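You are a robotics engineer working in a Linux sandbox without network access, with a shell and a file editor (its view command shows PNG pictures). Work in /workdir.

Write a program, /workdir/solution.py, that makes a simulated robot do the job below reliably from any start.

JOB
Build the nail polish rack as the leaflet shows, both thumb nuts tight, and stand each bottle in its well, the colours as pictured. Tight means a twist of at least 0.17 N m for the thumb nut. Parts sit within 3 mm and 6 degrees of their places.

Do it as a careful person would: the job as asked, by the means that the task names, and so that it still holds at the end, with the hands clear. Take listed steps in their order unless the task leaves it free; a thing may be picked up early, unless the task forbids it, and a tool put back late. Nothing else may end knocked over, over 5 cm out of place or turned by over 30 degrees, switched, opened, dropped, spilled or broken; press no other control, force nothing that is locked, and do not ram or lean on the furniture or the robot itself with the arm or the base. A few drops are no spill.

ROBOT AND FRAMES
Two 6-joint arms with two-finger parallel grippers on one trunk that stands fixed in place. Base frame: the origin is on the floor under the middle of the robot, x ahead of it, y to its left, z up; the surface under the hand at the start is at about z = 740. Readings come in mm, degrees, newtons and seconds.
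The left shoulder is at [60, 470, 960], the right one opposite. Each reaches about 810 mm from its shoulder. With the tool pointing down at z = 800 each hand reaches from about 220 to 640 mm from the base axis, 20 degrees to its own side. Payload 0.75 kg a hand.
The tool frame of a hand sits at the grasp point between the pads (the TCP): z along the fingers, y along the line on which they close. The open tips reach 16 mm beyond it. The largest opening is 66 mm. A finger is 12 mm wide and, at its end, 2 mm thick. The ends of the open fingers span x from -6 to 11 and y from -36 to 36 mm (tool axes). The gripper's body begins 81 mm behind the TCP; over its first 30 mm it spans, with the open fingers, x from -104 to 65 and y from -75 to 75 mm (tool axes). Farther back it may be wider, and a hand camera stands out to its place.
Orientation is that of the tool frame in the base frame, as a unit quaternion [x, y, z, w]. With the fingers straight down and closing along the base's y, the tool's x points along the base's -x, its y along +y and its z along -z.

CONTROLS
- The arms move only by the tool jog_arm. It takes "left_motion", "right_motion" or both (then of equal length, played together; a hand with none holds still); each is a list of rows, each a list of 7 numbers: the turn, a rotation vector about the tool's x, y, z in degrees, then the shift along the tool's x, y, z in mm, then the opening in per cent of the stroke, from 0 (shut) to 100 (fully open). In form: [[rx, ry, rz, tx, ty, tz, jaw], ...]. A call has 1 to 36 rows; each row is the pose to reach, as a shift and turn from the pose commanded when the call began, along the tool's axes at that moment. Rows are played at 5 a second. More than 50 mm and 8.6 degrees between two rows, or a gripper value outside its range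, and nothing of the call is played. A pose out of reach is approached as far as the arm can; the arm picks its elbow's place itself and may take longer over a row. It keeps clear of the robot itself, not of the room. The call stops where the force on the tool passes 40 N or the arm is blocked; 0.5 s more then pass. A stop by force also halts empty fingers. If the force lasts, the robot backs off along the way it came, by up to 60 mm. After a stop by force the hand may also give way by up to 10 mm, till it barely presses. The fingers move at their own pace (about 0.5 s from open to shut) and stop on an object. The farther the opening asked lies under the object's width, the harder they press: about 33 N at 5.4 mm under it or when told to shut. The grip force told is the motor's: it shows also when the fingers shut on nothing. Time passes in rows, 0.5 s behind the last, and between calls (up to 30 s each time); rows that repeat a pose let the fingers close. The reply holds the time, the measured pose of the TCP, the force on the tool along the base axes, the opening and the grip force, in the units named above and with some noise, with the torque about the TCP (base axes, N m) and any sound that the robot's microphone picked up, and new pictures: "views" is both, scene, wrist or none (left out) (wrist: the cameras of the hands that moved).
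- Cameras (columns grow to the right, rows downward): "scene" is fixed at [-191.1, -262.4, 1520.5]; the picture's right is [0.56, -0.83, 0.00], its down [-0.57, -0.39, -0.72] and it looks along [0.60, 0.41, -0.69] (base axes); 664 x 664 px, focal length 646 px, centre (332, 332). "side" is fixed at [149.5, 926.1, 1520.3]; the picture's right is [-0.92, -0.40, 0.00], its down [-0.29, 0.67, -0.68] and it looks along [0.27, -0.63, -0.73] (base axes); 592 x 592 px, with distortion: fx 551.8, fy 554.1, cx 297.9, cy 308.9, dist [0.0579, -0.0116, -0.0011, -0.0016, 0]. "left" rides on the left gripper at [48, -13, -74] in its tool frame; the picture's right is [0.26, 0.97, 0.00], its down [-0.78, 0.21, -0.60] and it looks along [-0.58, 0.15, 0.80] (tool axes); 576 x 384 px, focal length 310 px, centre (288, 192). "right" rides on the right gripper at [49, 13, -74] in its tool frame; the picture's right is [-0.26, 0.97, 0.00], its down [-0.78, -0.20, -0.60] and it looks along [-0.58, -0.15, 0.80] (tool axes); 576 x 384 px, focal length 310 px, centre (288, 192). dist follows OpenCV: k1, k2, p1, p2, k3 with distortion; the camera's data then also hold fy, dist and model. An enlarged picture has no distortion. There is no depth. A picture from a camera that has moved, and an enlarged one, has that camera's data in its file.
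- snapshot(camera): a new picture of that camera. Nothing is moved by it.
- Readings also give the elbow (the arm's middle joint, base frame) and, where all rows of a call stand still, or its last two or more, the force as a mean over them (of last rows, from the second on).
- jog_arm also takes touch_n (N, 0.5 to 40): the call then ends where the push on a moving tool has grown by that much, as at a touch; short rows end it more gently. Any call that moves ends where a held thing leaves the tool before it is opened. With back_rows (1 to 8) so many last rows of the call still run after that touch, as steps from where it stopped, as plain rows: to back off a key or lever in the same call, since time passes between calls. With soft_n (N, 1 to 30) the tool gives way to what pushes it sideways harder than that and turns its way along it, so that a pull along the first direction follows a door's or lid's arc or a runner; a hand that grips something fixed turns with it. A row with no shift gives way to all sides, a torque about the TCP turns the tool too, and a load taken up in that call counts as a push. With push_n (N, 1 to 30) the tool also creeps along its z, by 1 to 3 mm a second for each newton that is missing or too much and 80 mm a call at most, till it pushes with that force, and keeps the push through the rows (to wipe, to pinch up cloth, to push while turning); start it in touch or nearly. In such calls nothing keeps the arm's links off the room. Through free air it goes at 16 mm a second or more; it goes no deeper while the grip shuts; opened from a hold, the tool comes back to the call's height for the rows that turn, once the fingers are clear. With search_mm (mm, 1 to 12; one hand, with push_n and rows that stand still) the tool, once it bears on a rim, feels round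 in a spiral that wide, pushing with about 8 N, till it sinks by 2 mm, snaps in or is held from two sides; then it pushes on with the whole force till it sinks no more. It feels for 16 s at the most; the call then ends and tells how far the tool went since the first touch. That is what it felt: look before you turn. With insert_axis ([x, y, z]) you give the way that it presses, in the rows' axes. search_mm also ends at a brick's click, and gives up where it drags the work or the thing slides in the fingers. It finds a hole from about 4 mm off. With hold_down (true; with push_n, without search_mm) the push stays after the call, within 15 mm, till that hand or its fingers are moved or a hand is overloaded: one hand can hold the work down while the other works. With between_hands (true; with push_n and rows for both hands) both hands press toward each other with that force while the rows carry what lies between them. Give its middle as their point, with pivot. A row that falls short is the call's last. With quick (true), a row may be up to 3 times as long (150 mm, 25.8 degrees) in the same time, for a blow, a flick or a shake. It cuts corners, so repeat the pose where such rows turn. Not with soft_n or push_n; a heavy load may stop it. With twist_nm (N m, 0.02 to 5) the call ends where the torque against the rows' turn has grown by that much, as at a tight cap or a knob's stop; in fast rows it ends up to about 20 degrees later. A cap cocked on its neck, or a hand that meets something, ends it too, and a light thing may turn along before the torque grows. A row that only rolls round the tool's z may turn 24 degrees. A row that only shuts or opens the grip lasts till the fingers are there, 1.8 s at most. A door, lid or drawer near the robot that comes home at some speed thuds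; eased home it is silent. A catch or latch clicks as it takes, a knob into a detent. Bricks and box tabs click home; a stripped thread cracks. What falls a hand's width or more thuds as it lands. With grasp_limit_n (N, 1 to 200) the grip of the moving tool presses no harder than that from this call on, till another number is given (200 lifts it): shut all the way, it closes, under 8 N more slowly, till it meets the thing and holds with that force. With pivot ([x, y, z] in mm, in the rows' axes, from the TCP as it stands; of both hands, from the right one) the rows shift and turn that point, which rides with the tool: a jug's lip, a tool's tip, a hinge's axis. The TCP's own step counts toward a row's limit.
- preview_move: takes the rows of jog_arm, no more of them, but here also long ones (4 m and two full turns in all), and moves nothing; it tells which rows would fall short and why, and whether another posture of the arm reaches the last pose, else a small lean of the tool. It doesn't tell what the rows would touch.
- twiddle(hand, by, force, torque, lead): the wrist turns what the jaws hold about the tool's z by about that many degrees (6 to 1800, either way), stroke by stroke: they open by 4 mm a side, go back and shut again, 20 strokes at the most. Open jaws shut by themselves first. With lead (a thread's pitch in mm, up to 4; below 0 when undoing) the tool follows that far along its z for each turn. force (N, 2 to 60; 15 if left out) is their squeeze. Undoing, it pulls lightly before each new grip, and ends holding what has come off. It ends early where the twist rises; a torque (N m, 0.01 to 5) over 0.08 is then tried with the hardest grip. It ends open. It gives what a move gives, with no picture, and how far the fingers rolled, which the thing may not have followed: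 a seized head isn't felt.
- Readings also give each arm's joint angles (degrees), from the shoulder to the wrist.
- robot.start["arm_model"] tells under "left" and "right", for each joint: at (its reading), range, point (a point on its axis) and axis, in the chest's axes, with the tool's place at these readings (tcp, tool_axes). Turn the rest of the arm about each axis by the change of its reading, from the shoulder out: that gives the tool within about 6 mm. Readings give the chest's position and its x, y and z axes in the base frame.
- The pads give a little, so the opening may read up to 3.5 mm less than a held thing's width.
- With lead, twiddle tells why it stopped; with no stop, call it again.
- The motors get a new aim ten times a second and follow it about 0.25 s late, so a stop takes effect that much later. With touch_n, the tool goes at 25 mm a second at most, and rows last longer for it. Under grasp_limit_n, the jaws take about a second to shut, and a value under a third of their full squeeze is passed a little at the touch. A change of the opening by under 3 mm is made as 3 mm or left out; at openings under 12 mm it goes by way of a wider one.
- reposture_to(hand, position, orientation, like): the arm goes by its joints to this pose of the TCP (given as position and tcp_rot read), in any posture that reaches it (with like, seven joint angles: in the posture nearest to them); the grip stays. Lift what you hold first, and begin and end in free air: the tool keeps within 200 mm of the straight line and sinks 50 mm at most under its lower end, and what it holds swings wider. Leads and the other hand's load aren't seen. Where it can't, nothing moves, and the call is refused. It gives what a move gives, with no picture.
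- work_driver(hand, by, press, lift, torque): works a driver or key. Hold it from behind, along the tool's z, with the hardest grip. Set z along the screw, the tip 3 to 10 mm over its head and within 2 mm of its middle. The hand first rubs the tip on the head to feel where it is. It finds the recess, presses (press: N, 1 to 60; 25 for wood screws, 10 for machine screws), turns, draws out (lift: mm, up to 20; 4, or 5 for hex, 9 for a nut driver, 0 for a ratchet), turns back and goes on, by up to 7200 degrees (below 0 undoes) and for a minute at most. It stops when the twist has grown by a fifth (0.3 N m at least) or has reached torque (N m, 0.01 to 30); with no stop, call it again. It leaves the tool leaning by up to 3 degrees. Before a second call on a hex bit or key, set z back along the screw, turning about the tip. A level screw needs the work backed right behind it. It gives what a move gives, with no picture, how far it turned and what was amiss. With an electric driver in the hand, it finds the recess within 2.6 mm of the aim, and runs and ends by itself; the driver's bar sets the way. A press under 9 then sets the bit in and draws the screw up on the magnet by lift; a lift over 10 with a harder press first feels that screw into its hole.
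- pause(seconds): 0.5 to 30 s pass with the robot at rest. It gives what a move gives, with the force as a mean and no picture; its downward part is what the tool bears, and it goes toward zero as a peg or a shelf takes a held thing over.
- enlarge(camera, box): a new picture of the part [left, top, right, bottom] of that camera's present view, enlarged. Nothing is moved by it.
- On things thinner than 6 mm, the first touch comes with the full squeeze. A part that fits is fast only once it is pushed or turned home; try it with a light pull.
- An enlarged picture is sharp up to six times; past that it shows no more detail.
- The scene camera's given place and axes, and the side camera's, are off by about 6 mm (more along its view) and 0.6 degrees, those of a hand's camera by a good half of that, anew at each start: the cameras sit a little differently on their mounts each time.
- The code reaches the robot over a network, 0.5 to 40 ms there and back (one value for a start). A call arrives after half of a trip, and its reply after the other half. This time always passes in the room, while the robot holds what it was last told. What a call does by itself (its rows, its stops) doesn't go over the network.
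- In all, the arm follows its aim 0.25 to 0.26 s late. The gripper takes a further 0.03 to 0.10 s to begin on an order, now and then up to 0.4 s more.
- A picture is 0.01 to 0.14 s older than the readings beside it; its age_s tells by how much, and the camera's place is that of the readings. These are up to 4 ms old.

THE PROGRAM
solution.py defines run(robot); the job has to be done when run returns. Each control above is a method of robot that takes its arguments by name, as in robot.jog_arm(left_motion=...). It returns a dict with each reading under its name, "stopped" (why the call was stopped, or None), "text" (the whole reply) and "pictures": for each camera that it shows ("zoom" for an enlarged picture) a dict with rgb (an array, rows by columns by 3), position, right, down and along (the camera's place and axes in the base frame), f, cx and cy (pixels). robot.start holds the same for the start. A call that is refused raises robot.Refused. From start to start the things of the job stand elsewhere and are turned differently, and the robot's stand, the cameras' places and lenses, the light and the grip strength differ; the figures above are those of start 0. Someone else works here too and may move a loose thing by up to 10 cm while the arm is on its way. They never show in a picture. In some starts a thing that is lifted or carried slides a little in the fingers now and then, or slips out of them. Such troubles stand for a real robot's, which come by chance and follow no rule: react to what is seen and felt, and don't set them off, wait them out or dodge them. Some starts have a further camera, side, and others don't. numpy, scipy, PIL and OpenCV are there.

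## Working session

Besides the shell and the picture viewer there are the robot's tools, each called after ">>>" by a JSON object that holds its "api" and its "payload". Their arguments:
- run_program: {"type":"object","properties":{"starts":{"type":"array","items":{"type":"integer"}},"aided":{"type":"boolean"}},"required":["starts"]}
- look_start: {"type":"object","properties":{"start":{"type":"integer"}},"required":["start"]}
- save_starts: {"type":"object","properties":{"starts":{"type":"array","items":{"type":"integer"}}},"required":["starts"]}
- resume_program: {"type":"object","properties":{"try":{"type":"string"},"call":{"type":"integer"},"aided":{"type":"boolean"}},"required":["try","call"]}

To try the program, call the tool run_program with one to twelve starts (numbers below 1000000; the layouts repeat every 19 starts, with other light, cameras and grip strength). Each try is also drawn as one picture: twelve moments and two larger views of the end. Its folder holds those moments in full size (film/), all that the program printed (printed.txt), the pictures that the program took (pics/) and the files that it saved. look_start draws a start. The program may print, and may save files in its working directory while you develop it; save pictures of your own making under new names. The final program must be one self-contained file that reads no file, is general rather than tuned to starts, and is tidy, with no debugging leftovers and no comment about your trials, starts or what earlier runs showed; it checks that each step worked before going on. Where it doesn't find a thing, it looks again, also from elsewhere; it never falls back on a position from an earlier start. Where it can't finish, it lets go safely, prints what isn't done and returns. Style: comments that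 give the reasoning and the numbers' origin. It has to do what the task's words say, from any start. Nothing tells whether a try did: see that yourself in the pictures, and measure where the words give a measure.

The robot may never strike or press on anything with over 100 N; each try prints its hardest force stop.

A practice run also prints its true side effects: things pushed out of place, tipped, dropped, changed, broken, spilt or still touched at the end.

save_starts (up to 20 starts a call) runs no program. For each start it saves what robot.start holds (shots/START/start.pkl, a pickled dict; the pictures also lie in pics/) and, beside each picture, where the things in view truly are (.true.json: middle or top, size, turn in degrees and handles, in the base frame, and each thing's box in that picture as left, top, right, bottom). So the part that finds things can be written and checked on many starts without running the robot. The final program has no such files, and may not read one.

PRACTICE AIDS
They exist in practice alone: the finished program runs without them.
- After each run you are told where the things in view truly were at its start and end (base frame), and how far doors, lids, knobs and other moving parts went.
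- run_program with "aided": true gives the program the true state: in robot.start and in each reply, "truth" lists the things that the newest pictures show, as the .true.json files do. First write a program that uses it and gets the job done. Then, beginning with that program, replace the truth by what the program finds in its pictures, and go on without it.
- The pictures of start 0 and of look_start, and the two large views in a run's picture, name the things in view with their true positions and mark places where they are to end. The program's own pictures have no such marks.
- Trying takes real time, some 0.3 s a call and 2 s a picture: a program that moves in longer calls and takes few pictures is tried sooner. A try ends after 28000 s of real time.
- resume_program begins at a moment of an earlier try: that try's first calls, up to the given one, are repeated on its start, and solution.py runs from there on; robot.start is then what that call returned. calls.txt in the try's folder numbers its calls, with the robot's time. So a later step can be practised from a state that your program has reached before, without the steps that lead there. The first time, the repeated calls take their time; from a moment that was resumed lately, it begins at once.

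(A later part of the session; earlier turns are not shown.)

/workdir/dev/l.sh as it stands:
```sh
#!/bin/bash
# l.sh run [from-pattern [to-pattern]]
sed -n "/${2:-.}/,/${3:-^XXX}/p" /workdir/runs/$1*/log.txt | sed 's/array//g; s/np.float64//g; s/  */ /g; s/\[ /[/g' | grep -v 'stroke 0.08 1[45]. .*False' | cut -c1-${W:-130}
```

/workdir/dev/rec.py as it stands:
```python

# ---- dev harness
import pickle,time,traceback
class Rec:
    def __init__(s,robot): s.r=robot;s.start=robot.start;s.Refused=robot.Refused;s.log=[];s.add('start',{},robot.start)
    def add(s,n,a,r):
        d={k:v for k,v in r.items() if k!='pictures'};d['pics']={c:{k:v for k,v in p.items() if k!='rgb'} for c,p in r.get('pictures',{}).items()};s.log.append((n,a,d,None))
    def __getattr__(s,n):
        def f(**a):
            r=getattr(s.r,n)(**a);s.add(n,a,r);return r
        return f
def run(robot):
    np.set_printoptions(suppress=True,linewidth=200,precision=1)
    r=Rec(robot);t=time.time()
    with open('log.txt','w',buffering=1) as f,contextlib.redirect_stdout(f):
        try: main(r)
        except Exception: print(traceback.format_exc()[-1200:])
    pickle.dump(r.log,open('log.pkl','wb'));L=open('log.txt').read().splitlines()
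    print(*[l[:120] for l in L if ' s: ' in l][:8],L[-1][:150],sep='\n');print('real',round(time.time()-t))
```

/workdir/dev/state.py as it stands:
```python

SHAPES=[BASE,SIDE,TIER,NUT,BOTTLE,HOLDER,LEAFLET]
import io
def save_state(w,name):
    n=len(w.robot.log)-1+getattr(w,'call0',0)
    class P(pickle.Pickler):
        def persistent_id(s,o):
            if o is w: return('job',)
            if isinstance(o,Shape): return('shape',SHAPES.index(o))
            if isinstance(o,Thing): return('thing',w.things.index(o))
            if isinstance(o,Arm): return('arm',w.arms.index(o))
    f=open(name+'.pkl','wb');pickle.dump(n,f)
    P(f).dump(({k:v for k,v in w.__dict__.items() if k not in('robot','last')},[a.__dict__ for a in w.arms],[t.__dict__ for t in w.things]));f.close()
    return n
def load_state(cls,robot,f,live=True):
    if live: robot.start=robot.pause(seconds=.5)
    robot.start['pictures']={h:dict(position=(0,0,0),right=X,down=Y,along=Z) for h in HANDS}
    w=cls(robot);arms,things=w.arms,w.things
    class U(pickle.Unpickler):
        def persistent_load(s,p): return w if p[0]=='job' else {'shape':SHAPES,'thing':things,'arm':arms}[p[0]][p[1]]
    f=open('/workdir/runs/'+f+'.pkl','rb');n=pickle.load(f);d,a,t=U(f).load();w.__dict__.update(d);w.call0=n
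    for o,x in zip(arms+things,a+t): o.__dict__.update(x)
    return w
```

```bash
cd /workdir; for r in 58 62 69 70; do echo "-- $r"; W=150 dev/l.sh 032_start$r | tail -n +3; done
```

```text
-- 58
[45c 78s] find_lost ['white bottle']
Traceback (most recent call last):
 File "solution.py", line 1980, in run
 try: main(r)
 ~~~~^^^
 File "solution.py", line 2058, in main
 w=Dev(robot);w.attempt(w.survey);w.find_lost()
 ~~~~~~~~~~~^^
 File "solution.py", line 2034, in find_lost
 Job.find_lost(s)
 ~~~~~~~~~~~~~^^^
 File "solution.py", line 1290, in find_lost
 raise Trouble(f'not to be seen: {", ".join(lost)}')
<run_path>.Trouble: not to be seen: white bottle

-- 62
[45c 78s] pick right white bottle 0 [314.7 -100.4]
[54c 107s] SOUND : [157.0, -326.9, 1212.1]
right joints allow a turn about the tool's z of: [170.0, -170.0]
chest position: [0.1, 0.1, 960.1]
chest axes: [[1.0, 0.0, 0.0], [0.0, 1.0, 0.0], [0.0, 0.0, 1.0]]
heard: thud
[59c 111s] DROPPED white bottle [314.7 -100.4] ([323.0, -99.0, 779.0], 134.0, 0)
[59c 111s] find_lost ['white bottle']
[61c 114s] found [316.8 -98.1 739.9] 0
[64c 114s] RIGHTED white bottle [316.8 -98.1] ([323.0, -99.0, 779.0], 134.0, 0)
[64c 114s] pick left thumb nut 0 [256.6 156.8]
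[74c 134s] SOUND ow: [42.1, -465.0, 1265.1]
left joints allow a turn about the tool's z of: [170.0, -170.0]
chest position: [0.1, 0.1, 960.1]
chest axes: [[1.0, 0.0, 0.0], [0.0, 1.0, 0.0], [0.0, 0.0, 1.0]]
heard: thud
[79c 138s] DROPPED thumb nut [256.6 156.8] ([259.0, 158.0, 746.0], 177.0, 0)
[79c 138s] find_lost ['thumb nut']
[81c 141s] found [254.7 157.2 740. ] 0
[86c 145s] RIGHTED thumb nut [254.7 156.6] ([259.0, 158.0, 746.0], 177.0, 0)
[86c 145s] pick left thumb nut 0 [254.7 156.6]
[94c 155s] GAVE UP the way is out of reach
[94c 155s] pick right orange bottle 0 [250.8 -53.5]
[103c 174s] SOUND : [132.0, -308.2, 1209.0]
right joints allow a turn about the tool's z of: [160.0, -180.0]
chest position: [0.1, 0.1, 960.1]
chest axes: [[1.0, 0.0, 0.0], [0.0, 1.0, 0.0], [0.0, 0.0, 1.0]]
heard: thud
[108c 178s] DROPPED orange bottle [250.8 -53.5] ([256.0, -54.0, 779.0], 62.0, 0)
[108c 178s] find_lost ['orange bottle']
[110c 180s] found [250.3 -52.9 740. ] 0
[113c 180s] RIGHTED orange bottle [250.3 -52.9] ([256.0, -54.0, 779.0], 62.0, 0)
[113c 180s] pick left tier 0 [414.1 528.3]
[115c 189s] SOUND ow: [42.1, -466.0, 1265.1]
left joints allow a turn about the tool's z of: [190.0, -150.0]
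chest position: [0.1, 0.1, 960.1]
chest axes: [[1.0, 0.0, 0.0], [0.0, 1.0, 0.0], [0.0, 0.0, 1.0]]
heard: thud
[128c 202s] DROPPED tier [414.1 528.3] ([411.0, 527.0, 749.0], 26.0, 0)
[128c 202s] find_lost ['tier']
[130c 205s] found [406.9 527.9 739.7] 0
[133c 205s] RIGHTED tier [406.9 527.9] ([411.0, 527.0, 749.0], 26.0, 0)
[133c 205s] pick left side 0 [491.5 341.8]
[141c 219s] SOUND ow: [39.8, -465.1, 1265.0]
left joints allow a turn about the tool's z of: [190.0, -150.0]
chest position: [0.1, 0.1, 960.1]
chest axes: [[1.0, 0.0, 0.0], [0.0, 1.0, 0.0], [0.0, 0.0, 1.0]]
heard: thud
[146c 222s] DROPPED side [491.5 341.8] ([494.0, 341.0, 804.0], -90.0, 0)
[146c 222s] find_lost ['side']
[148c 225s] found [489.7 341.4 746.1] 0
[151c 225s] RIGHTED side [489.7 341.4] ([494.0, 341.0, 804.0], -90.0, 0)
[151c 225s] END
-- 69
[45c 76s] pick right blue bottle 0 [455.9 -307.5]
[53c 105s] SOUND [202.9, -410.1, 1224.0]
right joints allow a turn about the tool's z of: [170.0, -180.0]
chest position: [-0.1, -0.0, 959.9]
chest axes: [[1.0, 0.0, 0.0], [0.0, 1.0, 0.0], [0.0, 0.0, 1.0]]
heard: thud
[58c 109s] DROPPED blue bottle [455.9 -307.5] ([456.0, -311.0, 779.0], 14.0, 0)
[58c 109s] find_lost ['blue bottle']
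[60c 111s] found [456.2 -307.6 740. ] 0
[63c 111s] RIGHTED blue bottle [456.2 -307.6] ([456.0, -311.0, 779.0], 14.0, 0)
[63c 111s] pick left thumb nut 10 [519.7 100.6]
[73c 131s] SOUND : [41.0, -465.0, 1265.0]
left joints allow a turn about the tool's z of: [160.0, -180.0]
chest position: [-0.1, -0.0, 959.9]
chest axes: [[1.0, 0.0, 0.0], [0.0, 1.0, 0.0], [0.0, 0.0, 1.0]]
heard: thud
[78c 136s] DROPPED thumb nut [519.7 100.6] ([496.0, 128.0, 746.0], 153.0, 180)
[78c 136s] find_lost ['thumb nut']
[80c 138s] found [565.2 251.6 740. ] 0
[85c 143s] RIGHTED thumb nut [565.2 250.9] ([568.0, 246.0, 746.0], 145.0, 0)
[85c 143s] pick left thumb nut 0 [565.2 250.9]
[99c 160s] DROPPED thumb nut [565.2 250.9] ([613.0, 206.0, 754.0], -38.0, 119)
[99c 160s] find_lost ['thumb nut']
[103c 166s] found [508.5 123. 740. ] 0
[105c 167s] TROUBLE the nut lies the other way up
[105c 167s] found [500.2 129.2 753. ] 180
[107c 168s] TROUBLE no hold
[107c 168s] found [499.9 128.8 753. ] 180
[109c 172s] TROUBLE no hold
[109c 172s] pick right pink bottle 0 [486.5 -399.5]
[118c 187s] SOUND [213.8, -442.9, 1223.1]
right joints allow a turn about the tool's z of: [180.0, -160.0]
chest position: [-0.1, -0.0, 959.9]
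chest axes: [[1.0, 0.0, 0.0], [0.0, 1.0, 0.0], [0.0, 0.0, 1.0]]
heard: thud
[123c 191s] DROPPED pink bottle [486.5 -399.5] ([486.0, -402.0, 779.0], -56.0, 0)
[123c 191s] find_lost ['pink bottle']
[126c 194s] found [486.2 -399.1 740. ] 0
[129c 194s] RIGHTED pink bottle [486.2 -399.1] ([486.0, -402.0, 779.0], -56.0, 0)
[129c 194s] pick left tier 0 [346. 508.5]
[132c 199s] GAVE UP the tier is not where it was
[132c 199s] pick left side 0 [409.1 223. ]
[138c 206s] GAVE UP something holds the left arm up
[138c 206s] END
-- 70
[45c 74s] find_lost ['holder', 'side', 'side']
[66c 121s] pick right red bottle 0 [393.2 -192.6]
[80c 145s] DROPPED red bottle [393.2 -192.6] ([388.0, -192.0, 779.0], -120.0, 0)
[80c 145s] find_lost ['red bottle']
[82c 147s] found [391.9 -194.1 740. ] 0
[85c 147s] RIGHTED red bottle [391.9 -194.1] ([388.0, -192.0, 779.0], -120.0, 0)
[85c 147s] pick left thumb nut 0 [243.5 -48. ]
[94c 167s] SOUND w: [38.9, -463.9, 1265.2]
left joints allow a turn about the tool's z of: [150.0, -190.0]
chest position: [0.0, -0.1, 959.9]
chest axes: [[1.0, 0.0, 0.0], [0.0, 1.0, 0.0], [0.0, 0.0, 1.0]]
heard: thud
[99c 171s] DROPPED thumb nut [243.5 -48. ] ([239.0, -47.0, 746.0], -34.0, 0)
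[99c 171s] find_lost ['thumb nut']
[102c 180s] found [243. -48.6 740. ] 0
[107c 185s] RIGHTED thumb nut [243.6 -48.7] ([239.0, -47.0, 746.0], -34.0, 0)
[107c 185s] pick left thumb nut 0 [243.6 -48.7]
[126c 217s] DROPPED thumb nut [243.6 -48.7] ([232.0, -117.0, 746.0], 9.0, 180)
[126c 217s] find_lost ['thumb nut']
[129c 226s] found [235.2 -117.4 740. ] 0
Traceback (most recent call last):
 File "solution.py", line 1980, in run
 try: main(r)
 ~~~~^^^
 File "solution.py", line 2064, in main
 try: right_it(w,part);break
 ~~~~~~~~^^^^^^^^
 File "solution.py", line 2053, in right_it
 arm=min(w.arms,key=lambda a:stretch(a.hand,part.T[:3,3]));w.measure(w.look(arm,part.T[:3,3],830),part)
 ~~~~~~~~~^^^^^^^^^^^^^^^^^^^^^^^^^^^^^^^^^^^
 File "solution.py", line 1295, in measure
 found = fit(shot, part.shape, part.T, LOOSE, others, search)
 File "solution.py", line 483, in fit
 E = shot.visible(shape, T, others)
 ^^^^^^^^^^^^
AttributeError: 'NoneType' object has no attribute 'visible'
```

```bash
cd /workdir; ls; wc -l src/*.py; cat dev/b.sh; ls runs | tail -20
```

```text
__pycache__
dev
pics
runs
shots
solution.py
src
start0
    7 src/00_doc.py
  162 src/10_geometry.py
  162 src/20_shapes.py
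  174 src/30_fitting.py
  153 src/40_find.py
  243 src/50_arm.py
  231 src/60_world.py
  182 src/65_looking.py
  220 src/70_handling.py
  426 src/80_job.py
    4 src/90_run.py
 1964 total
#!/bin/bash
cd /workdir; cat src/*.py dev/rec.py dev/state.py dev/full.py "$@" > solution.py; python3 -m py_compile solution.py
026_start41
026_start42
027_start38
027_start41
027_start42
028_start41
029_start41
030_start41
031_start58
031_start62
031_start64
031_start65
031_start67
031_start69
031_start71
031_start75
032_start58
032_start62
032_start69
032_start70
```

```bash
cd /workdir; cat src/00_doc.py src/10_geometry.py src/20_shapes.py
```

```text
"""Builds the nail polish rack of the leaflet and stands the nine bottles in it.

The arms' readings are some degrees off and the parts fit with half a millimetre to spare, so the
hand cameras do all the measuring: edge models of the parts are fitted to their pictures, and the
sights of the base also calibrate the joints. Each part is measured again just before it is taken,
in the fingers, and in its seat; a step that hasn't worked is looked at afresh and tried again.
"""
import collections
import contextlib
import copy
import functools
import itertools
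import math

import cv2
import numpy as np
from scipy.optimize import least_squares, linear_sum_assignment
from scipy.spatial.transform import Rotation

TABLE = 740.0
HANDS = ('left', 'right')
X, Y, Z = np.eye(3)


class Trouble(Exception):
    """A step has not worked; the caller looks again and retries."""


# ------------------------------------------------------------------ frames
# Poses are 4 x 4 matrices in mm; angles are in degrees throughout.

def turn(axis, angle):
    """Rotation matrix about coordinate axis 0, 1 or 2."""
    c, s = math.cos(math.radians(angle)), math.sin(math.radians(angle))
    i, j = (axis + 1) % 3, (axis + 2) % 3
    R = np.eye(3)
    R[i, i], R[i, j], R[j, i], R[j, j] = c, -s, s, c
    return R


def frame(p=(0, 0, 0), R=None, yaw=0.0):
    T = np.eye(4)
    T[:3, :3] = turn(2, yaw) if R is None else R
    T[:3, 3] = p
    return T


def inv(T):
    return frame(-T[:3, :3].T @ T[:3, 3], T[:3, :3].T)


def put(T, points):
    return np.asarray(points, float) @ T[:3, :3].T + T[:3, 3]


def nudge(T, v):
    """T shifted by v[:3] and turned about its own origin by the rotation vector v[3:]."""
    R = cv2.Rodrigues(np.radians(np.asarray(v[3:], float)))[0]
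    return frame(T[:3, 3] + v[:3], R @ T[:3, :3])


def gap(A, B):
    """The v for which nudge(B, v) is A."""
    return np.r_[A[:3, 3] - B[:3, 3],
                 Rotation.from_matrix(A[:3, :3] @ B[:3, :3].T).as_rotvec(degrees=True)]


def raised(T, dz):
    return frame(T[:3, 3] + dz * Z, T[:3, :3])


def yaw_of(T):
    return math.degrees(math.atan2(T[1, 0], T[0, 0]))


def lean_of(T):
    return math.degrees(math.acos(np.clip(T[2, 2], -1, 1)))


def upright(T, z=None):
    return frame((T[0, 3], T[1, 3], T[2, 3] if z is None else z), yaw=yaw_of(T))


def wrap(angle):
    return (angle + 180) % 360 - 180


def size(v):
    return float(np.linalg.norm(v))


def unit(v):
    return v / np.maximum(np.linalg.norm(v, axis=-1, keepdims=True), 1e-9)


def apart(A, B):
    """Distance between two poses as seen from above."""
    return size(A[:2, 3] - B[:2, 3])


def down(heading, tilt=0.0):
    """Tool axes with the fingers down. The hand camera looks towards `heading`,
    and a positive tilt swings the fingers that way too."""
    return turn(2, heading) @ np.diag([-1.0, 1, -1]) @ turn(1, -tilt)


# -------------------------------------------------------------- kinematics
# Link lengths and ranges are those of robot.start["arm_model"].

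SENSE = {'left': -1, 'right': 1}
SHOULDER = {'left': np.array([60.0, 470, 960]), 'right': np.array([60.0, -470, 960])}
UPPER_ARM, FOREARM, HAND = np.array([59.55, 0, 300]), 300.0, 199.8
# Some degrees inside the ranges, so that corrections still fit. The elbow is
# straight at 11 degrees and the wrist at 0; near these the joints swing wildly.
JOINT_LOW = np.array([-165, -95, 30, -150, 12, -168])
JOINT_HIGH = np.array([165, 68.3, 160, 150, 121, 168])


def chain(hand, q):
    """Tool pose, elbow, wrist centre and the six joint axes."""
    s = SENSE[hand]
    R1 = turn(2, s * q[0])
    R2 = R1 @ turn(1, q[1])
    R3 = R2 @ turn(1, q[2])
    R4 = R3 @ turn(2, s * q[3])
    R5 = R4 @ turn(1, q[4])
    R6 = R5 @ turn(2, s * q[5])
    elbow = SHOULDER[hand] + R2 @ UPPER_ARM
    wrist = elbow + FOREARM * R3[:, 2]
    axes = np.array([s * Z, R1[:, 1], R1[:, 1], s * R3[:, 2], R4[:, 1], s * R5[:, 2]])
    return frame(wrist + HAND * R6[:, 2], R6), elbow, wrist, axes


def azimuth(hand, point):
    """The direction in which a point lies from the shoulder."""
    return math.degrees(math.atan2(point[1] - SHOULDER[hand][1], point[0] - SHOULDER[hand][0]))


def stretch(hand, points):
    """How far points lie from the shoulder, as seen from above."""
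    return np.linalg.norm(points[..., :2] - SHOULDER[hand][:2], axis=-1)


def tool_at(hand, q):
    return chain(hand, q)[0]


def jacobian(hand, q, point):
    """Shift of a point that rides on the tool, and the tool's turn, per degree of each joint."""
    _, elbow, wrist, axes = chain(hand, q)
    pivots = np.array([SHOULDER[hand], SHOULDER[hand], elbow, wrist, wrist, wrist])
    return np.vstack([np.radians(np.cross(axes, point - pivots)).T, axes.T])


def joints_for(hand, T):
    """The elbow-up joint angles for a tool pose, or None beyond the arm's length."""
    s = SENSE[hand]
    w = T[:3, 3] - HAND * T[:3, 2] - SHOULDER[hand]
    upper, crank = size(UPPER_ARM), math.atan2(UPPER_ARM[0], UPPER_ARM[2])
    c = (w @ w - upper ** 2 - FOREARM ** 2) / (2 * upper * FOREARM)
    if abs(c) > 1:
        return None
    bend = math.acos(c)
    swing = (math.atan2(math.hypot(w[0], w[1]), w[2])
             - math.atan2(FOREARM * math.sin(bend), upper + FOREARM * c))
    waist = math.atan2(w[1], w[0])
    M = (turn(2, math.degrees(waist)) @ turn(1, math.degrees(swing + bend))).T @ T[:3, :3]
    return np.degrees([s * waist, swing - crank, bend + crank, s * math.atan2(M[1, 2], M[0, 2]),
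                       math.acos(np.clip(M[2, 2], -1, 1)), s * math.atan2(M[2, 1], -M[2, 0])])


# ------------------------------------------------------------------ shapes
# A row of an edge table is: point, tangent, the normals of the two faces that
# meet there, and a flag for the rim of a hole, which is darker on its inside.

def line(a, b, face, wall=(0, 0, 0), rim=0, step=5.0):
    a, b = np.array(a, float), np.array(b, float)
    n = max(3, round(size(b - a) / step))
    inset = min(0.2, 2.0 / size(b - a))  # corners are rounded or blurred
    points = a + (b - a) * np.linspace(inset, 1 - inset, n)[:, None]
    return np.hstack([points, np.tile(np.r_[unit(b - a), face, wall, rim], (n, 1))])


def circle(centre, r, face=Z, rim=0, n=24):
    a = np.arange(n) * 2 * np.pi / n
    out = np.c_[np.cos(a), np.sin(a), np.zeros(n)]
    return np.c_[centre + r * out, np.cross(Z, out), np.tile(face, (n, 1)),
                 -out if rim else out, np.full(n, rim)]


def rectangle(x0, x1, y0, y1, z, face=Z, rim=0, step=5.0):
    s = -1 if rim else 1
    return np.vstack([line((x0, y0, z), (x1, y0, z), face, -s * Y, rim, step),
                      line((x0, y1, z), (x1, y1, z), face, s * Y, rim, step),
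                      line((x0, y0, z), (x0, y1, z), face, -s * X, rim, step),
                      line((x1, y0, z), (x1, y1, z), face, s * X, rim, step)])


def block(x0, x1, y0, y1, z0, z1):
    """A solid: its pose, its half sizes and whether it is round about its z."""
    return (frame(((x0 + x1) / 2, (y0 + y1) / 2, (z0 + z1) / 2)),
            np.array([x1 - x0, y1 - y0, z1 - z0]) / 2, False)


def post(x, y, r, z0, z1):
    return block(x - r, x + r, y - r, y + r, z0, z1)[:2] + (True,)


def moved(T, solids):
    return [(T @ S, half, is_round) for S, half, is_round in solids]


def moved_edges(T, E):
    turned = (E[:, 3:12].reshape(-1, 3) @ T[:3, :3].T).reshape(-1, 9)
    return np.c_[put(T, E[:, :3]), turned, E[:, 12]]


class Shape:
    """Sharp edges, the outlines of turned parts (x, y, z0, r0, z1, r1), and solids."""

    def __init__(self, edges, solids, cones=()):
        self.sharp, self.solids, self.cones = np.vstack(edges), solids, list(cones)
        self.height = max(T[2, 3] + half[2] for T, half, _ in solids)

    def edges(self, T, eye):
        """The edges that face the eye when the shape has the pose T."""
        e = put(inv(T), eye)
        rows = [self.sharp]
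        for x, y, z0, r0, z1, r1 in self.cones:
            d = np.array([e[0] - x, e[1] - y, 0])
            k = (r0 + (r1 - r0) * (e[2] - z0) / (z1 - z0)) / max(size(d), 1e-6)
            for s in (1, -1) if abs(k) < 0.9 else ():
                out = k * unit(d) + s * math.sqrt(1 - k * k) * np.cross(Z, unit(d))
                rows.append(line((x, y, z0) + r0 * out, (x, y, z1) + r1 * out,
                                 unit(e - (x, y, z0)), out, step=3.0))
        E = np.vstack(rows)
        sight = unit(e - E[:, :3])
        facing = np.maximum((sight * E[:, 6:9]).sum(1), (sight * E[:, 9:12]).sum(1))
        return moved_edges(T, E[facing > 0.03])


def joined(parts):
    """One rigid shape from (shape, pose) pairs; the poses may only turn about z."""
    cones = [(*put(T, (x, y, z0)), r0, z1 + T[2, 3], r1)
             for shape, T in parts for x, y, z0, r0, z1, r1 in shape.cones]
    return Shape([moved_edges(T, shape.sharp) for shape, T in parts],
                 [solid for shape, T in parts for solid in moved(T, shape.solids)], cones)


def hidden(points, eye, solids, grow):
    """Which points have one of the solids, grown by `grow`, between them and the eye."""
    out = np.zeros(len(points), bool)
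    for T, half, is_round in solids:
        p = (points - T[:3, 3]) @ T[:3, :3]
        d = (eye - T[:3, 3]) @ T[:3, :3] - p + 1e-9
        half = half + grow
        a, b = (-half - p) / d, (half - p) / d
        first, last = np.minimum(a, b).max(1), np.maximum(a, b).min(1)
        if is_round:
            dd, pd = (d[:, :2] ** 2).sum(1), (p[:, :2] * d[:, :2]).sum(1)
            root = np.sqrt(np.maximum(pd ** 2 - dd * ((p[:, :2] ** 2).sum(1) - half[0] ** 2), 0))
            first, last = np.maximum(first, (-pd - root) / dd), np.minimum(last, (root - pd) / dd)
        out |= np.maximum(first, 0) < np.minimum(last, 1)
    return out


def clearance(points, solids):
    """Each point's distance from the nearest solid; negative inside."""
    best, columns = np.full(len(points), 1e3), np.ascontiguousarray(np.transpose(points))
    for T, half, is_round in solids:
        d = np.abs(T[:3, :3].T @ (columns - T[:3, 3:]))
        if is_round:
            d[0], d[1] = np.sqrt(d[0] ** 2 + d[1] ** 2), -1e3
        d -= half[:, None]
        best = np.minimum(best, np.sqrt((np.maximum(d, 0) ** 2).sum(0)) + np.minimum(d.max(0), 0))
    return best


# The parts of the kit, measured in close pictures. Each has its origin in the
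# middle of its underside; the rack's x runs from left to right, its y to the back.
COLUMNS = (-50.0, 0.0, 50.0)
WELL_R = 15.25
BASE_FEET, BASE_TOP, FRONT_Y = 4.0, 22.0, -56.4
SLOT_X, SLOT_Y, SLOT_FLOOR = 95.0, 21.5, 10.0
STEP_LOW, STEP_HIGH, PIN_Y, PIN_TOP, STUD_TOP = 42.2, 88.2, 24.0, 58.0, 117.0
TIER_TOP, WELL_DEPTH, NUT_TOP, BOTTLE_TOP = 18.0, 10.0, 13.0, 78.0
HOLDER_X, HOLDER_FLOOR, HOLDER_TOP = 33.0, 6.0, 17.0

BASE = Shape(
    [rectangle(-115, 115, -82.5, 82.5, BASE_TOP, step=7), rectangle(-115, 115, -82.5, 82.5, BASE_FEET, -Z, step=10)]
    + [circle((x, FRONT_Y, BASE_TOP), WELL_R, rim=1) for x in COLUMNS]
    + [rectangle(x - 6.4, x + 6.4, SLOT_Y - 48.4, SLOT_Y + 48.4, BASE_TOP, rim=1) for x in (-SLOT_X, SLOT_X)],
    [block(-115, 115, -82.5, 82.5, BASE_FEET, BASE_TOP)])

SIDE = Shape(
    [line((s * 5.85, a, h), (s * 5.85, b, h), Z, s * X, step=3)
     for s in (-1, 1) for a, b, h in ((-47.8, 0, STEP_LOW), (0, 47.8, STEP_HIGH))]
    + [line((s * 5.85, y, a), (s * 5.85, y, b), s * X, out * Y, step=4) for s in (-1, 1)
       for y, a, b, out in ((-47.8, 0, STEP_LOW, -1), (0, STEP_LOW, STEP_HIGH, -1), (47.8, 0, STEP_HIGH, 1))]
    + [line((-5.85, y, h), (5.85, y, h), Z, out * Y, step=1)
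       for y, h, out in ((-47.8, STEP_LOW, -1), (0, STEP_HIGH, -1), (47.8, STEP_HIGH, 1))]
    + [line((s * 5.85, -47.8, 0), (s * 5.85, 47.8, 0), -Z, s * X) for s in (-1, 1)]
    + [circle((0, PIN_Y, STUD_TOP + 0.3), 2.0, n=14), circle((0, -PIN_Y, PIN_TOP), 1.75, n=10)],
    [block(-6, 6, -48, 48, 0, STEP_LOW), block(-6, 6, 0, 48, 0, STEP_HIGH),
     post(0, -PIN_Y, 3, STEP_LOW, PIN_TOP), post(0, PIN_Y, 3, STEP_HIGH, STUD_TOP)],
    [(0, -PIN_Y, STEP_LOW, 3, PIN_TOP - 2, 3), (0, PIN_Y, STEP_HIGH, 3, STUD_TOP - 2, 3)])

TIER = Shape(
    [rectangle(-110, 110, -22, 22, TIER_TOP), rectangle(-110, 110, -22, 22, 0, -Z, step=8)]
    + [circle((x, 0, TIER_TOP), WELL_R, rim=1) for x in COLUMNS]
    + [circle((x, 0, TIER_TOP), 3.5, rim=1, n=12) for x in (-SLOT_X, SLOT_X)],
    [block(-110, 110, -22, 22, 0, TIER_TOP)])

NUT = Shape([circle((0, 0, NUT_TOP), 11.8, n=32), circle((0, 0, NUT_TOP), 3.2, n=16),
             circle((0, 0, 5.3), 12.4, -Z), circle((0, 0, 0), 6.8, -Z), circle((0, 0, 0), 3.2, -Z, 1, n=16)],
            [post(0, 0, 12.3, 5, NUT_TOP), post(0, 0, 7, 0, 5)])

BOTTLE = Shape(
    [circle((0, 0, BOTTLE_TOP - 0.3), 6.3, n=20), circle((0, 0, 43), 8.3, -Z), circle((0, 0, 35), 14.4, n=32),
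     circle((0, 0, 0.7), 14.4, -Z)],
    [post(0, 0, 14.5, 0, 35), post(0, 0, 11.5, 35, 40), post(0, 0, 8, 40, 58), post(0, 0, 7, 58, BOTTLE_TOP)],
    [(0, 0, 1, 14.5, 35, 14.5), (0, 0, 43, 8.3, 77, 6.8)])

HOLDER = Shape([rectangle(-52, 52, -58, 58, HOLDER_TOP), rectangle(-52, 52, -58, 58, 0, -Z, step=8)],
               [block(-52, 52, -58, 58, 0, HOLDER_TOP)])
IN_HOLDER = [frame((x, 0, HOLDER_FLOOR)) for x in (-HOLDER_X, HOLDER_X)]

# The leaflet is an A3 sheet that leans back by 30 degrees on a stand; its origin is the middle of its foot.
LEAFLET = Shape([line((0, -210, 0), (0, 210, 0), -X)],
                [block(0, 300, -212, 212, 0, 20)] + moved(frame(R=turn(1, 30)), [block(0, 10, -212, 212, 0, 302)]))
TABLE_WIDTH = 1300.0
```

```bash
cd /workdir; cat src/30_fitting.py src/40_find.py
```

```text
# ---------------------------------------------------- fitting shapes to pictures

def finger_hulls(opening):
    """Convex pieces of both fingers (blade and knuckle), as corners in the tool frame."""
    blade = ((16.3, -2.5, 7.5, 0, 2.5), (-34, -20.5, 18, 5, 23.5), (-60, -30, 23, 7.5, 26))
    knuckle = ((-33, 0, 23, 5, 26), (-44, 0, 28, 5, 28), (-60, 0, 28, 7, 28))
    return [np.array([(x, s * (opening / 2 + y), z) for z, x0, x1, y0, y1 in piece
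                      for x in (x0, x1) for y in (y0, y1)])
            for s in (-1, 1) for piece in (blade, knuckle)]


def finger_shape(opening):
    """The straight outlines of the fingers, as measured in the hand cameras' pictures."""
    edges = []
    for s in (-1, 1):
        y = s * opening / 2
        edges += [line((-2.3, y, 16), (7.25, y, 16), -s * Y, Z, step=1.2),
                  line((-2.3, y, 16), (-20.35, y + s * 4.95, -34), -s * Y, -X, step=2.5),
                  line((7.25, y + s * 2.4, 16), (14.67, y + s * 17.52, -20), X, s * Y, step=2)]
    return Shape(edges, [block(0, 0, 0, 0, 0, 0)])


class Shot:
    """A picture and the believed pose T of its camera."""

    def __init__(self, picture, T):
        self.rgb, self.T = np.asarray(picture['rgb']), T
        self.f = picture['f']
        self.centre = np.array([picture['cx'], picture['cy']]) - 0.5  # to pixel indices
        self.fine = cv2.GaussianBlur(self.rgb.astype(np.float32), (0, 0), 0.8)
        self.fine *= 150 / np.percentile(self.fine[::4, ::4, 1], 85)  # evens out the exposure
        self.free = np.ones(self.rgb.shape[:2], np.uint8)
        self.free[[0, 1, -2, -1]] = self.free[:, [0, 1, -2, -1]] = 0

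    @property
    def eye(self):
        return self.T[:3, 3]

    def tones(self):
        """Logarithms of the colours against the table's, which is the commonest light grey."""
        pixels = self.fine[::3, ::3][self.free[::3, ::3] > 0] + 1
        greyness = pixels.max(1) / pixels.min(1)
        grey = pixels[greyness <= max(1.35, np.percentile(greyness, 10))]
        table = np.median(grey[grey[:, 1] >= np.median(grey[:, 1])], 0)
        return np.log(self.fine / table + 0.03).astype(np.float32)

    def seen_from(self, T):
        """The same picture with its camera's pose given in the frame T."""
        other = copy.copy(self)
        other.T = inv(T) @ self.T
        return other

    def project(self, points):
        p = (points - self.eye) @ self.T[:3, :3]
        return p[..., :2] / np.maximum(p[..., 2:], 5.0) * self.f + self.centre

    def cover(self, points, pixels=3):
        """Leaves out the part of the picture that the hull of these points takes."""
        hull = cv2.convexHull(np.round(self.project(points)).astype(np.int32))
        cv2.fillConvexPoly(self.free, hull, 0)
        cv2.polylines(self.free, [hull], True, 0, 2 * pixels)

    def read(self, image, uv):
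        """Values of an image at sub-pixel places; zero outside."""
        grid = uv.reshape(len(uv), -1, 2).astype(np.float32)
        return cv2.remap(image, grid, None, cv2.INTER_LINEAR).reshape(uv.shape[:-1] + image.shape[2:])

    def sees(self, points):
        return self.read(self.free, self.project(points)) > 0

    def across(self, E):
        """Pixels of edge points and their normals in the picture, towards the second face."""
        uv = self.project(E[:, :3])
        t = unit(self.project(E[:, :3] + 0.1 * E[:, 3:6]) - uv)
        n = np.c_[-t[:, 1], t[:, 0]]
        side = ((self.project(E[:, :3] + 0.1 * E[:, 9:12]) - uv) * n).sum(1)
        return uv, np.where(side[:, None] < 0, -n, n)

    def visible(self, shape, T, others=()):
        E = shape.edges(T, self.eye)
        E = E[self.sees(E[:, :3])] if len(E) else E
        # Own solids are shrunk so that they don't hide their own edges; others
        # are grown by the doubt about their place.
        return E[~hidden(E[:, :3], self.eye, moved(T, shape.solids), -0.7)
                 & ~hidden(E[:, :3], self.eye, others, 1.2)]

    def find_edges(self, E, reach):
        """For each edge point the offset (pixels) and the strength of the best step near it."""
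        uv, n = self.across(E)
        s = np.arange(-reach - 1, reach + 1.01, 0.5)
        rays = uv[:, None] + s[:, None] * n[:, None]
        along = np.c_[-n[:, 1], n[:, 0]][:, None]
        profile = sum(self.read(self.fine, rays + k * along) for k in (-1.2, 0, 1.2)) / 3
        step = step_strength(profile[:, 2:] - profile[:, :-2], E[:, 12:] > 0)
        s = s[1:-1]
        peak = (step[:, 1:-1] >= step[:, :-2]) & (step[:, 1:-1] >= step[:, 2:])
        # The root keeps a faint near edge from losing to a strong one farther off.
        merit = peak * np.sqrt(np.maximum(step[:, 1:-1] - 1.5, 0)) * np.exp(-(s[1:-1] / reach) ** 2)
        k, i = merit.argmax(1) + 1, np.arange(len(E))
        a, b, c = step[i, k - 1], step[i, k], step[i, k + 1]
        offset = s[k] + 0.25 * np.clip((a - c) / np.minimum(a - 2 * b + c, -1e-3), -1, 1)
        return uv, n, offset, b * (merit.max(1) > 0) * (self.read(self.free, uv + offset[:, None] * n) > 0)

    def slopes(self, blur):
        soft = cv2.GaussianBlur(self.fine, (0, 0), blur)
        return [cv2.Sobel(soft, cv2.CV_32F, *d, scale=blur / 8) * self.free[..., None] for d in ((1, 0), (0, 1))]

    def agreement(self, E, slopes, uv):
        """How well the edge points lie on steps of their direction, for each column of trial pixels."""
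        n = self.across(E)[1]
        gx, gy = (self.read(slope, uv) for slope in slopes)
        nx, ny = n[:, :1, None], n[:, 1:, None]
        step = step_strength(gx * nx + gy * ny, E[:, 12:] > 0) - np.linalg.norm(gy * nx - gx * ny, axis=2)
        return np.clip(step, 0, 10).mean(0)

    def best_shift(self, E, reach):
        """The shift (pixels) that suits the most edge points."""
        blur = max(1.0, reach / 16)
        s = np.arange(-reach, reach + 0.1, blur)
        shifts = np.stack(np.meshgrid(s, s), -1).reshape(-1, 2)
        score = self.agreement(E, self.slopes(blur), self.project(E[:, :3])[:, None] + shifts)
        return shifts[np.argmax(score * (1 - 0.15 * (shifts ** 2).sum(1) / reach ** 2))]


def step_strength(change, is_rim):
    return np.where(is_rim, -change.sum(-1) / math.sqrt(3), np.sqrt((change ** 2).sum(-1)))


class Fit:
    """A fitted pose T, the picture's information on it, and the share of edges found."""

    def __init__(self, T, info=np.zeros((6, 6)), share=0.0, count=0):
        self.T, self.info, self.share, self.count = T, info, share, count

    def good(self, share=0.55, count=25):
        return self.share >= share and self.count >= count


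def fit(shot, shape, prior, doubt, others=(), search=0.0, start=None):
    """Fits a shape's pose to a picture.

    `doubt` holds the six standard deviations of the prior pose, along the axes
    of the picture's frame. `search` (mm) first tries shifts up to that far.
    """
    T = prior if start is None else start
    stiffness = np.diag(1 / np.asarray(doubt, float) ** 2)
    result = Fit(T)
    for stage, reach in enumerate((5,) * (2 + int(search // 7)) + (4, 3, 2.5, 2, 2)):
        E = shot.visible(shape, T, others)
        if len(E) < 8:
            return Fit(prior)
        uv, n, offset, strength = shot.find_edges(E, reach)
        weight = np.clip(strength / 8, 0, 1)
        p = (E[:, :3] - shot.eye) @ shot.T[:3, :3]
        if stage == 0 and search:
            some = E[::max(1, len(E) // 160)]
            offset = n @ shot.best_shift(some, search * shot.f / np.median(p[:, 2]))
            weight = np.ones(len(E))
        g = shot.f / p[:, 2:] * np.c_[n, -(n * p[:, :2]).sum(1) / p[:, 2]] @ shot.T[:3, :3].T
        J = np.c_[g, np.radians(np.cross(E[:, :3] - T[:3, 3], g))]
        pull, v = stiffness @ gap(prior, T), np.zeros(6)
        for k in range(5):
            miss = offset - J @ v
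            # Neighbouring points share their errors, so each counts as 1 px of noise.
            w = weight / (1 + (miss / (reach / 4)) ** 2) if k or stage else weight
            info = J.T @ (J * w[:, None])
            v = np.linalg.solve(info + stiffness, J.T @ (w * offset) + pull)
        T = nudge(T, v)
        found = (np.abs(offset - J @ v) < 1.0) & (strength > 3.5)
        result = Fit(T, info, found.mean(), int(found.sum()))
    return result


# ---------------------------------------------------------- finding things

# Standard deviations of a pose before a picture refines it (mm, then degrees).
LOOSE = (8, 8, 0.4, 0.2, 0.2, 5)        # a thing lying on the table
KNOWN = (2, 2, 1.2, 0.4, 0.4, 1)        # one that has just been measured
ASKEW = (6, 6, 6, 10, 10, 5)            # a part that has missed its seat
UNCALIBRATED = (20, 20, 12, 4, 4, 5)    # anything, before the joint offsets are known

# Maps of the table cover all that the arms can reach.
CELL = 2.5
GRID = np.stack(np.meshgrid(np.arange(150, 870, CELL), np.arange(-680, 860, CELL), indexing='ij'), -1)

# Each polish's tones as the hand cameras see them: red over green, blue over green, brightest.
POLISH = {'blue': (-0.25, 0.46, -0.4), 'purple': (0.31, 0.59, -0.43), 'black': (0, 0, -1.2),
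          'orange': (0.57, -0.42, -0.16), 'yellow': (0.1, -0.77, -0.12), 'green': (-0.52, -0.36, -0.58),
          'red': (0.82, 0.05, -0.38), 'pink': (0.36, 0.12, -0.2), 'white': (0, -0.02, -0.23)}


def wooden(shot):
    r, g, b = cv2.split(shot.tones)
    return np.clip((g - b - 0.15) / 0.2, 0, 1) * np.clip(2 - np.abs(r - g - 0.24) / 0.09, 0, 1)


def dark(shot):
    return np.clip((-0.35 - shot.tones.max(2)) / 0.3, 0, 1) * (1 - wooden(shot))


def busy(shot):
    """How much the picture changes at each pixel; this shows even a white bottle on the grey table."""
    slopes = [cv2.Sobel(shot.tones, cv2.CV_32F, *d, scale=1 / 8) for d in ((1, 0), (0, 1))]
    change = np.sqrt((slopes[0] ** 2 + slopes[1] ** 2).max(2))
    return np.clip((change - 0.01) / 0.03, 0, 1) * cv2.erode(shot.free, np.ones((7, 7)))


def brightness(shot):
    return shot.tones[..., 1].copy()


def from_above(shots, likeness, z):
    """A map of what the steepest views see at the height z, and where any view sees it."""
    points, total, weights = np.dstack([GRID, np.full(GRID.shape[:2], z)]), 0, 0
    for shot in shots:
        uv = shot.project(points)
        weight = shot.read(shot.free, uv) * unit(shot.eye - points)[..., 2] ** 8
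        total, weights = total + weight * shot.read(likeness(shot), uv), weights + weight
    return (total / (weights + 1e-5)).astype(np.float32), weights > 1e-4


def distances(solids, z, cells=GRID):
    """A map of the distance from the solids at the height z."""
    points = np.dstack([cells, np.full(cells.shape[:2], z)])
    return clearance(points.reshape(-1, 3), solids).reshape(cells.shape[:2])


def footprint_cells(shape):
    """A square of map cells about the origin that holds the shape, however it lies."""
    n = math.ceil(max(size(T[:3, 3]) + size(half) for T, half, _ in shape.solids) / CELL) + 7
    s = np.arange(-n, n + 1) * CELL
    return np.stack(np.meshgrid(s, s, indexing='ij'), -1)


def guesses(shots, shape, rest, likeness, allowed):
    """Poses, best first, where a map shows the likeness inside the shape's outline and none around it.

    `rest` is the way that the shape lies on a floor at the origin.
    """
    solids = moved(rest, shape.solids)
    z, is_round = solids[0][0][2, 3], shape in (NUT, BOTTLE) and abs(rest[2, 2]) > 0.99
    seen = from_above(shots, likeness, TABLE + (2 if shape is BOTTLE and is_round else 1) * z)[0]
    yaws, scores = [0] if is_round else range(0, 180 if shape in (BASE, TIER, HOLDER) else 360, 6), []
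    for yaw in yaws:
        d = distances(moved(frame(yaw=yaw), solids), z, footprint_cells(shape))
        inside, around = d < 0, (d > 4) & (d < 16)
        scores.append(cv2.filter2D(seen, -1, inside / inside.sum() - around / around.sum()))
    score, which = np.max(scores, 0) * allowed, np.argmax(scores, 0)
    peaks = np.argwhere((score > 0.12) & (score == cv2.dilate(score, np.ones((13, 13)))))
    return [frame((*GRID[i, j], TABLE), yaw=yaws[which[i, j]]) @ rest
            for i, j in sorted(peaks, key=lambda peak: -score[tuple(peak)])]


def best_views(shots, shape, T, others, n=3):
    """The pictures that show most of a shape, and largest."""
    shown = [len(shot.visible(shape, T, others)) / max(1, len(shape.edges(T, shot.eye))) for shot in shots]
    order = np.argsort([-part ** 2 / size(shot.eye - T[:3, 3]) for part, shot in zip(shown, shots)])[:n]
    return [shots[k] for k in order if shown[k] > max(0.3, 0.6 * shown[order[0]])]


def confirm(shots, shape, T, others, doubt=LOOSE, search=14):
    """Fits a guess in its best view, and takes the share of edges found in the next views too."""
    views = best_views(shots, shape, T, others)
    if not views:
        return Fit(T)
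    first = fit(views[0], shape, T, doubt, others, search)
    if not first.good(0.45, 15):
        return Fit(T)
    near = doubt if doubt is UNCALIBRATED else KNOWN
    fits = [first] + [fit(view, shape, first.T, near, others, 2 * near[0]) for view in views[1:]]
    return Fit(first.T, first.info, np.mean([f.share for f in fits]), sum(f.count for f in fits))


def polish_seen(shots, T, others):
    """The tones of the bottle at T, from the half of its body that mirrors the least light."""
    body = put(T, np.vstack([circle((0, 0, z), r, n=16)[:, :3]
                             for z, r in ((40.3, 10), (38.5, 12.2), (30, 14.7), (20, 14.7), (10, 14.7))]))
    samples = []
    for shot in best_views(shots, BOTTLE, T, others):
        unseen = hidden(body, shot.eye, moved(T, BOTTLE.solids), -0.3) | hidden(body, shot.eye, others, 2)
        seen = body[~unseen & shot.sees(body)]
        samples += list(shot.read(shot.tones, shot.project(seen))) if len(seen) else []
    if len(samples) < 6:
        return np.full(3, np.nan)
    tones = np.array(samples)
    r, g, b = np.median(tones[tones.min(1) <= np.median(tones.min(1))], 0)
    return np.array([r - g, b - g, max(r, g, b)])


def rise_map(shots, solids, axis):
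    """How much lighter the table gets along an axis of the map, away from the known things."""
    light, seen = from_above(shots, brightness, TABLE)
    usable = cv2.erode((seen & (distances(solids, TABLE + 8) > 12)).astype(np.uint8), np.ones((7, 7)))
    return np.clip(np.roll(light, -2, axis) - np.roll(light, 1, axis), -0.15, 0.15) * usable


def best_line(image, xs, length):
    """The line across the table, between two distances, along which a map is largest; its x points away."""
    best, middle = (-np.inf, None), GRID.mean((0, 1))
    for yaw in np.arange(-18, 18.1, 0.75):
        places = (GRID - middle) @ turn(2, yaw)[:2, :2].T + middle
        index = ((places - GRID[0, 0]) / CELL).astype(np.float32)
        score = cv2.blur(cv2.remap(image, index[..., 1], index[..., 0], cv2.INTER_LINEAR), (round(length / CELL), 1))
        score[(places[..., 0] < xs[0]) | (places[..., 0] > xs[1]) | (np.abs(places[..., 1]) > 900 - length * 0.7)] = -np.inf
        if score.max() > best[0]:
            best = score.max(), frame((*places[np.unravel_index(score.argmax(), score.shape)], TABLE), yaw=yaw)
    return best[1]


def find_table(shots, base):
    """The table as a tall solid. It is lighter than the floor before it and at both its ends."""
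    solids = moved(base, BASE.solids)
    edge = best_line(rise_map(shots, solids, 0), (150, base[0, 3] - 50), 1000)
    ahead = (GRID[:, 0, 0] > edge[0, 3] + 30) & (GRID[:, 0, 0] < edge[0, 3] + 400)
    rise, ys = rise_map(shots, solids, 1)[ahead].mean(0), GRID[0, :, 1]
    rise = cv2.blur(rise[:, None], (1, 3))[:, 0]
    middle = max(np.arange(-200, 300, CELL), key=lambda y: np.interp(y - TABLE_WIDTH / 2, ys, rise, 0, 0)
                 - np.interp(y + TABLE_WIDTH / 2, ys, rise, 0, 0)) - edge[1, 3]
    return moved(edge, [block(0, 900, middle - TABLE_WIDTH / 2, middle + TABLE_WIDTH / 2, -1e3, 1e3)])


def find_leaflet(shots, base, solids):
    """The leaflet's foot is a thin shadow with the white margin beyond it."""
    return best_line(rise_map(shots, solids, 0), (base[0, 3] + 60, 860), 420)
```

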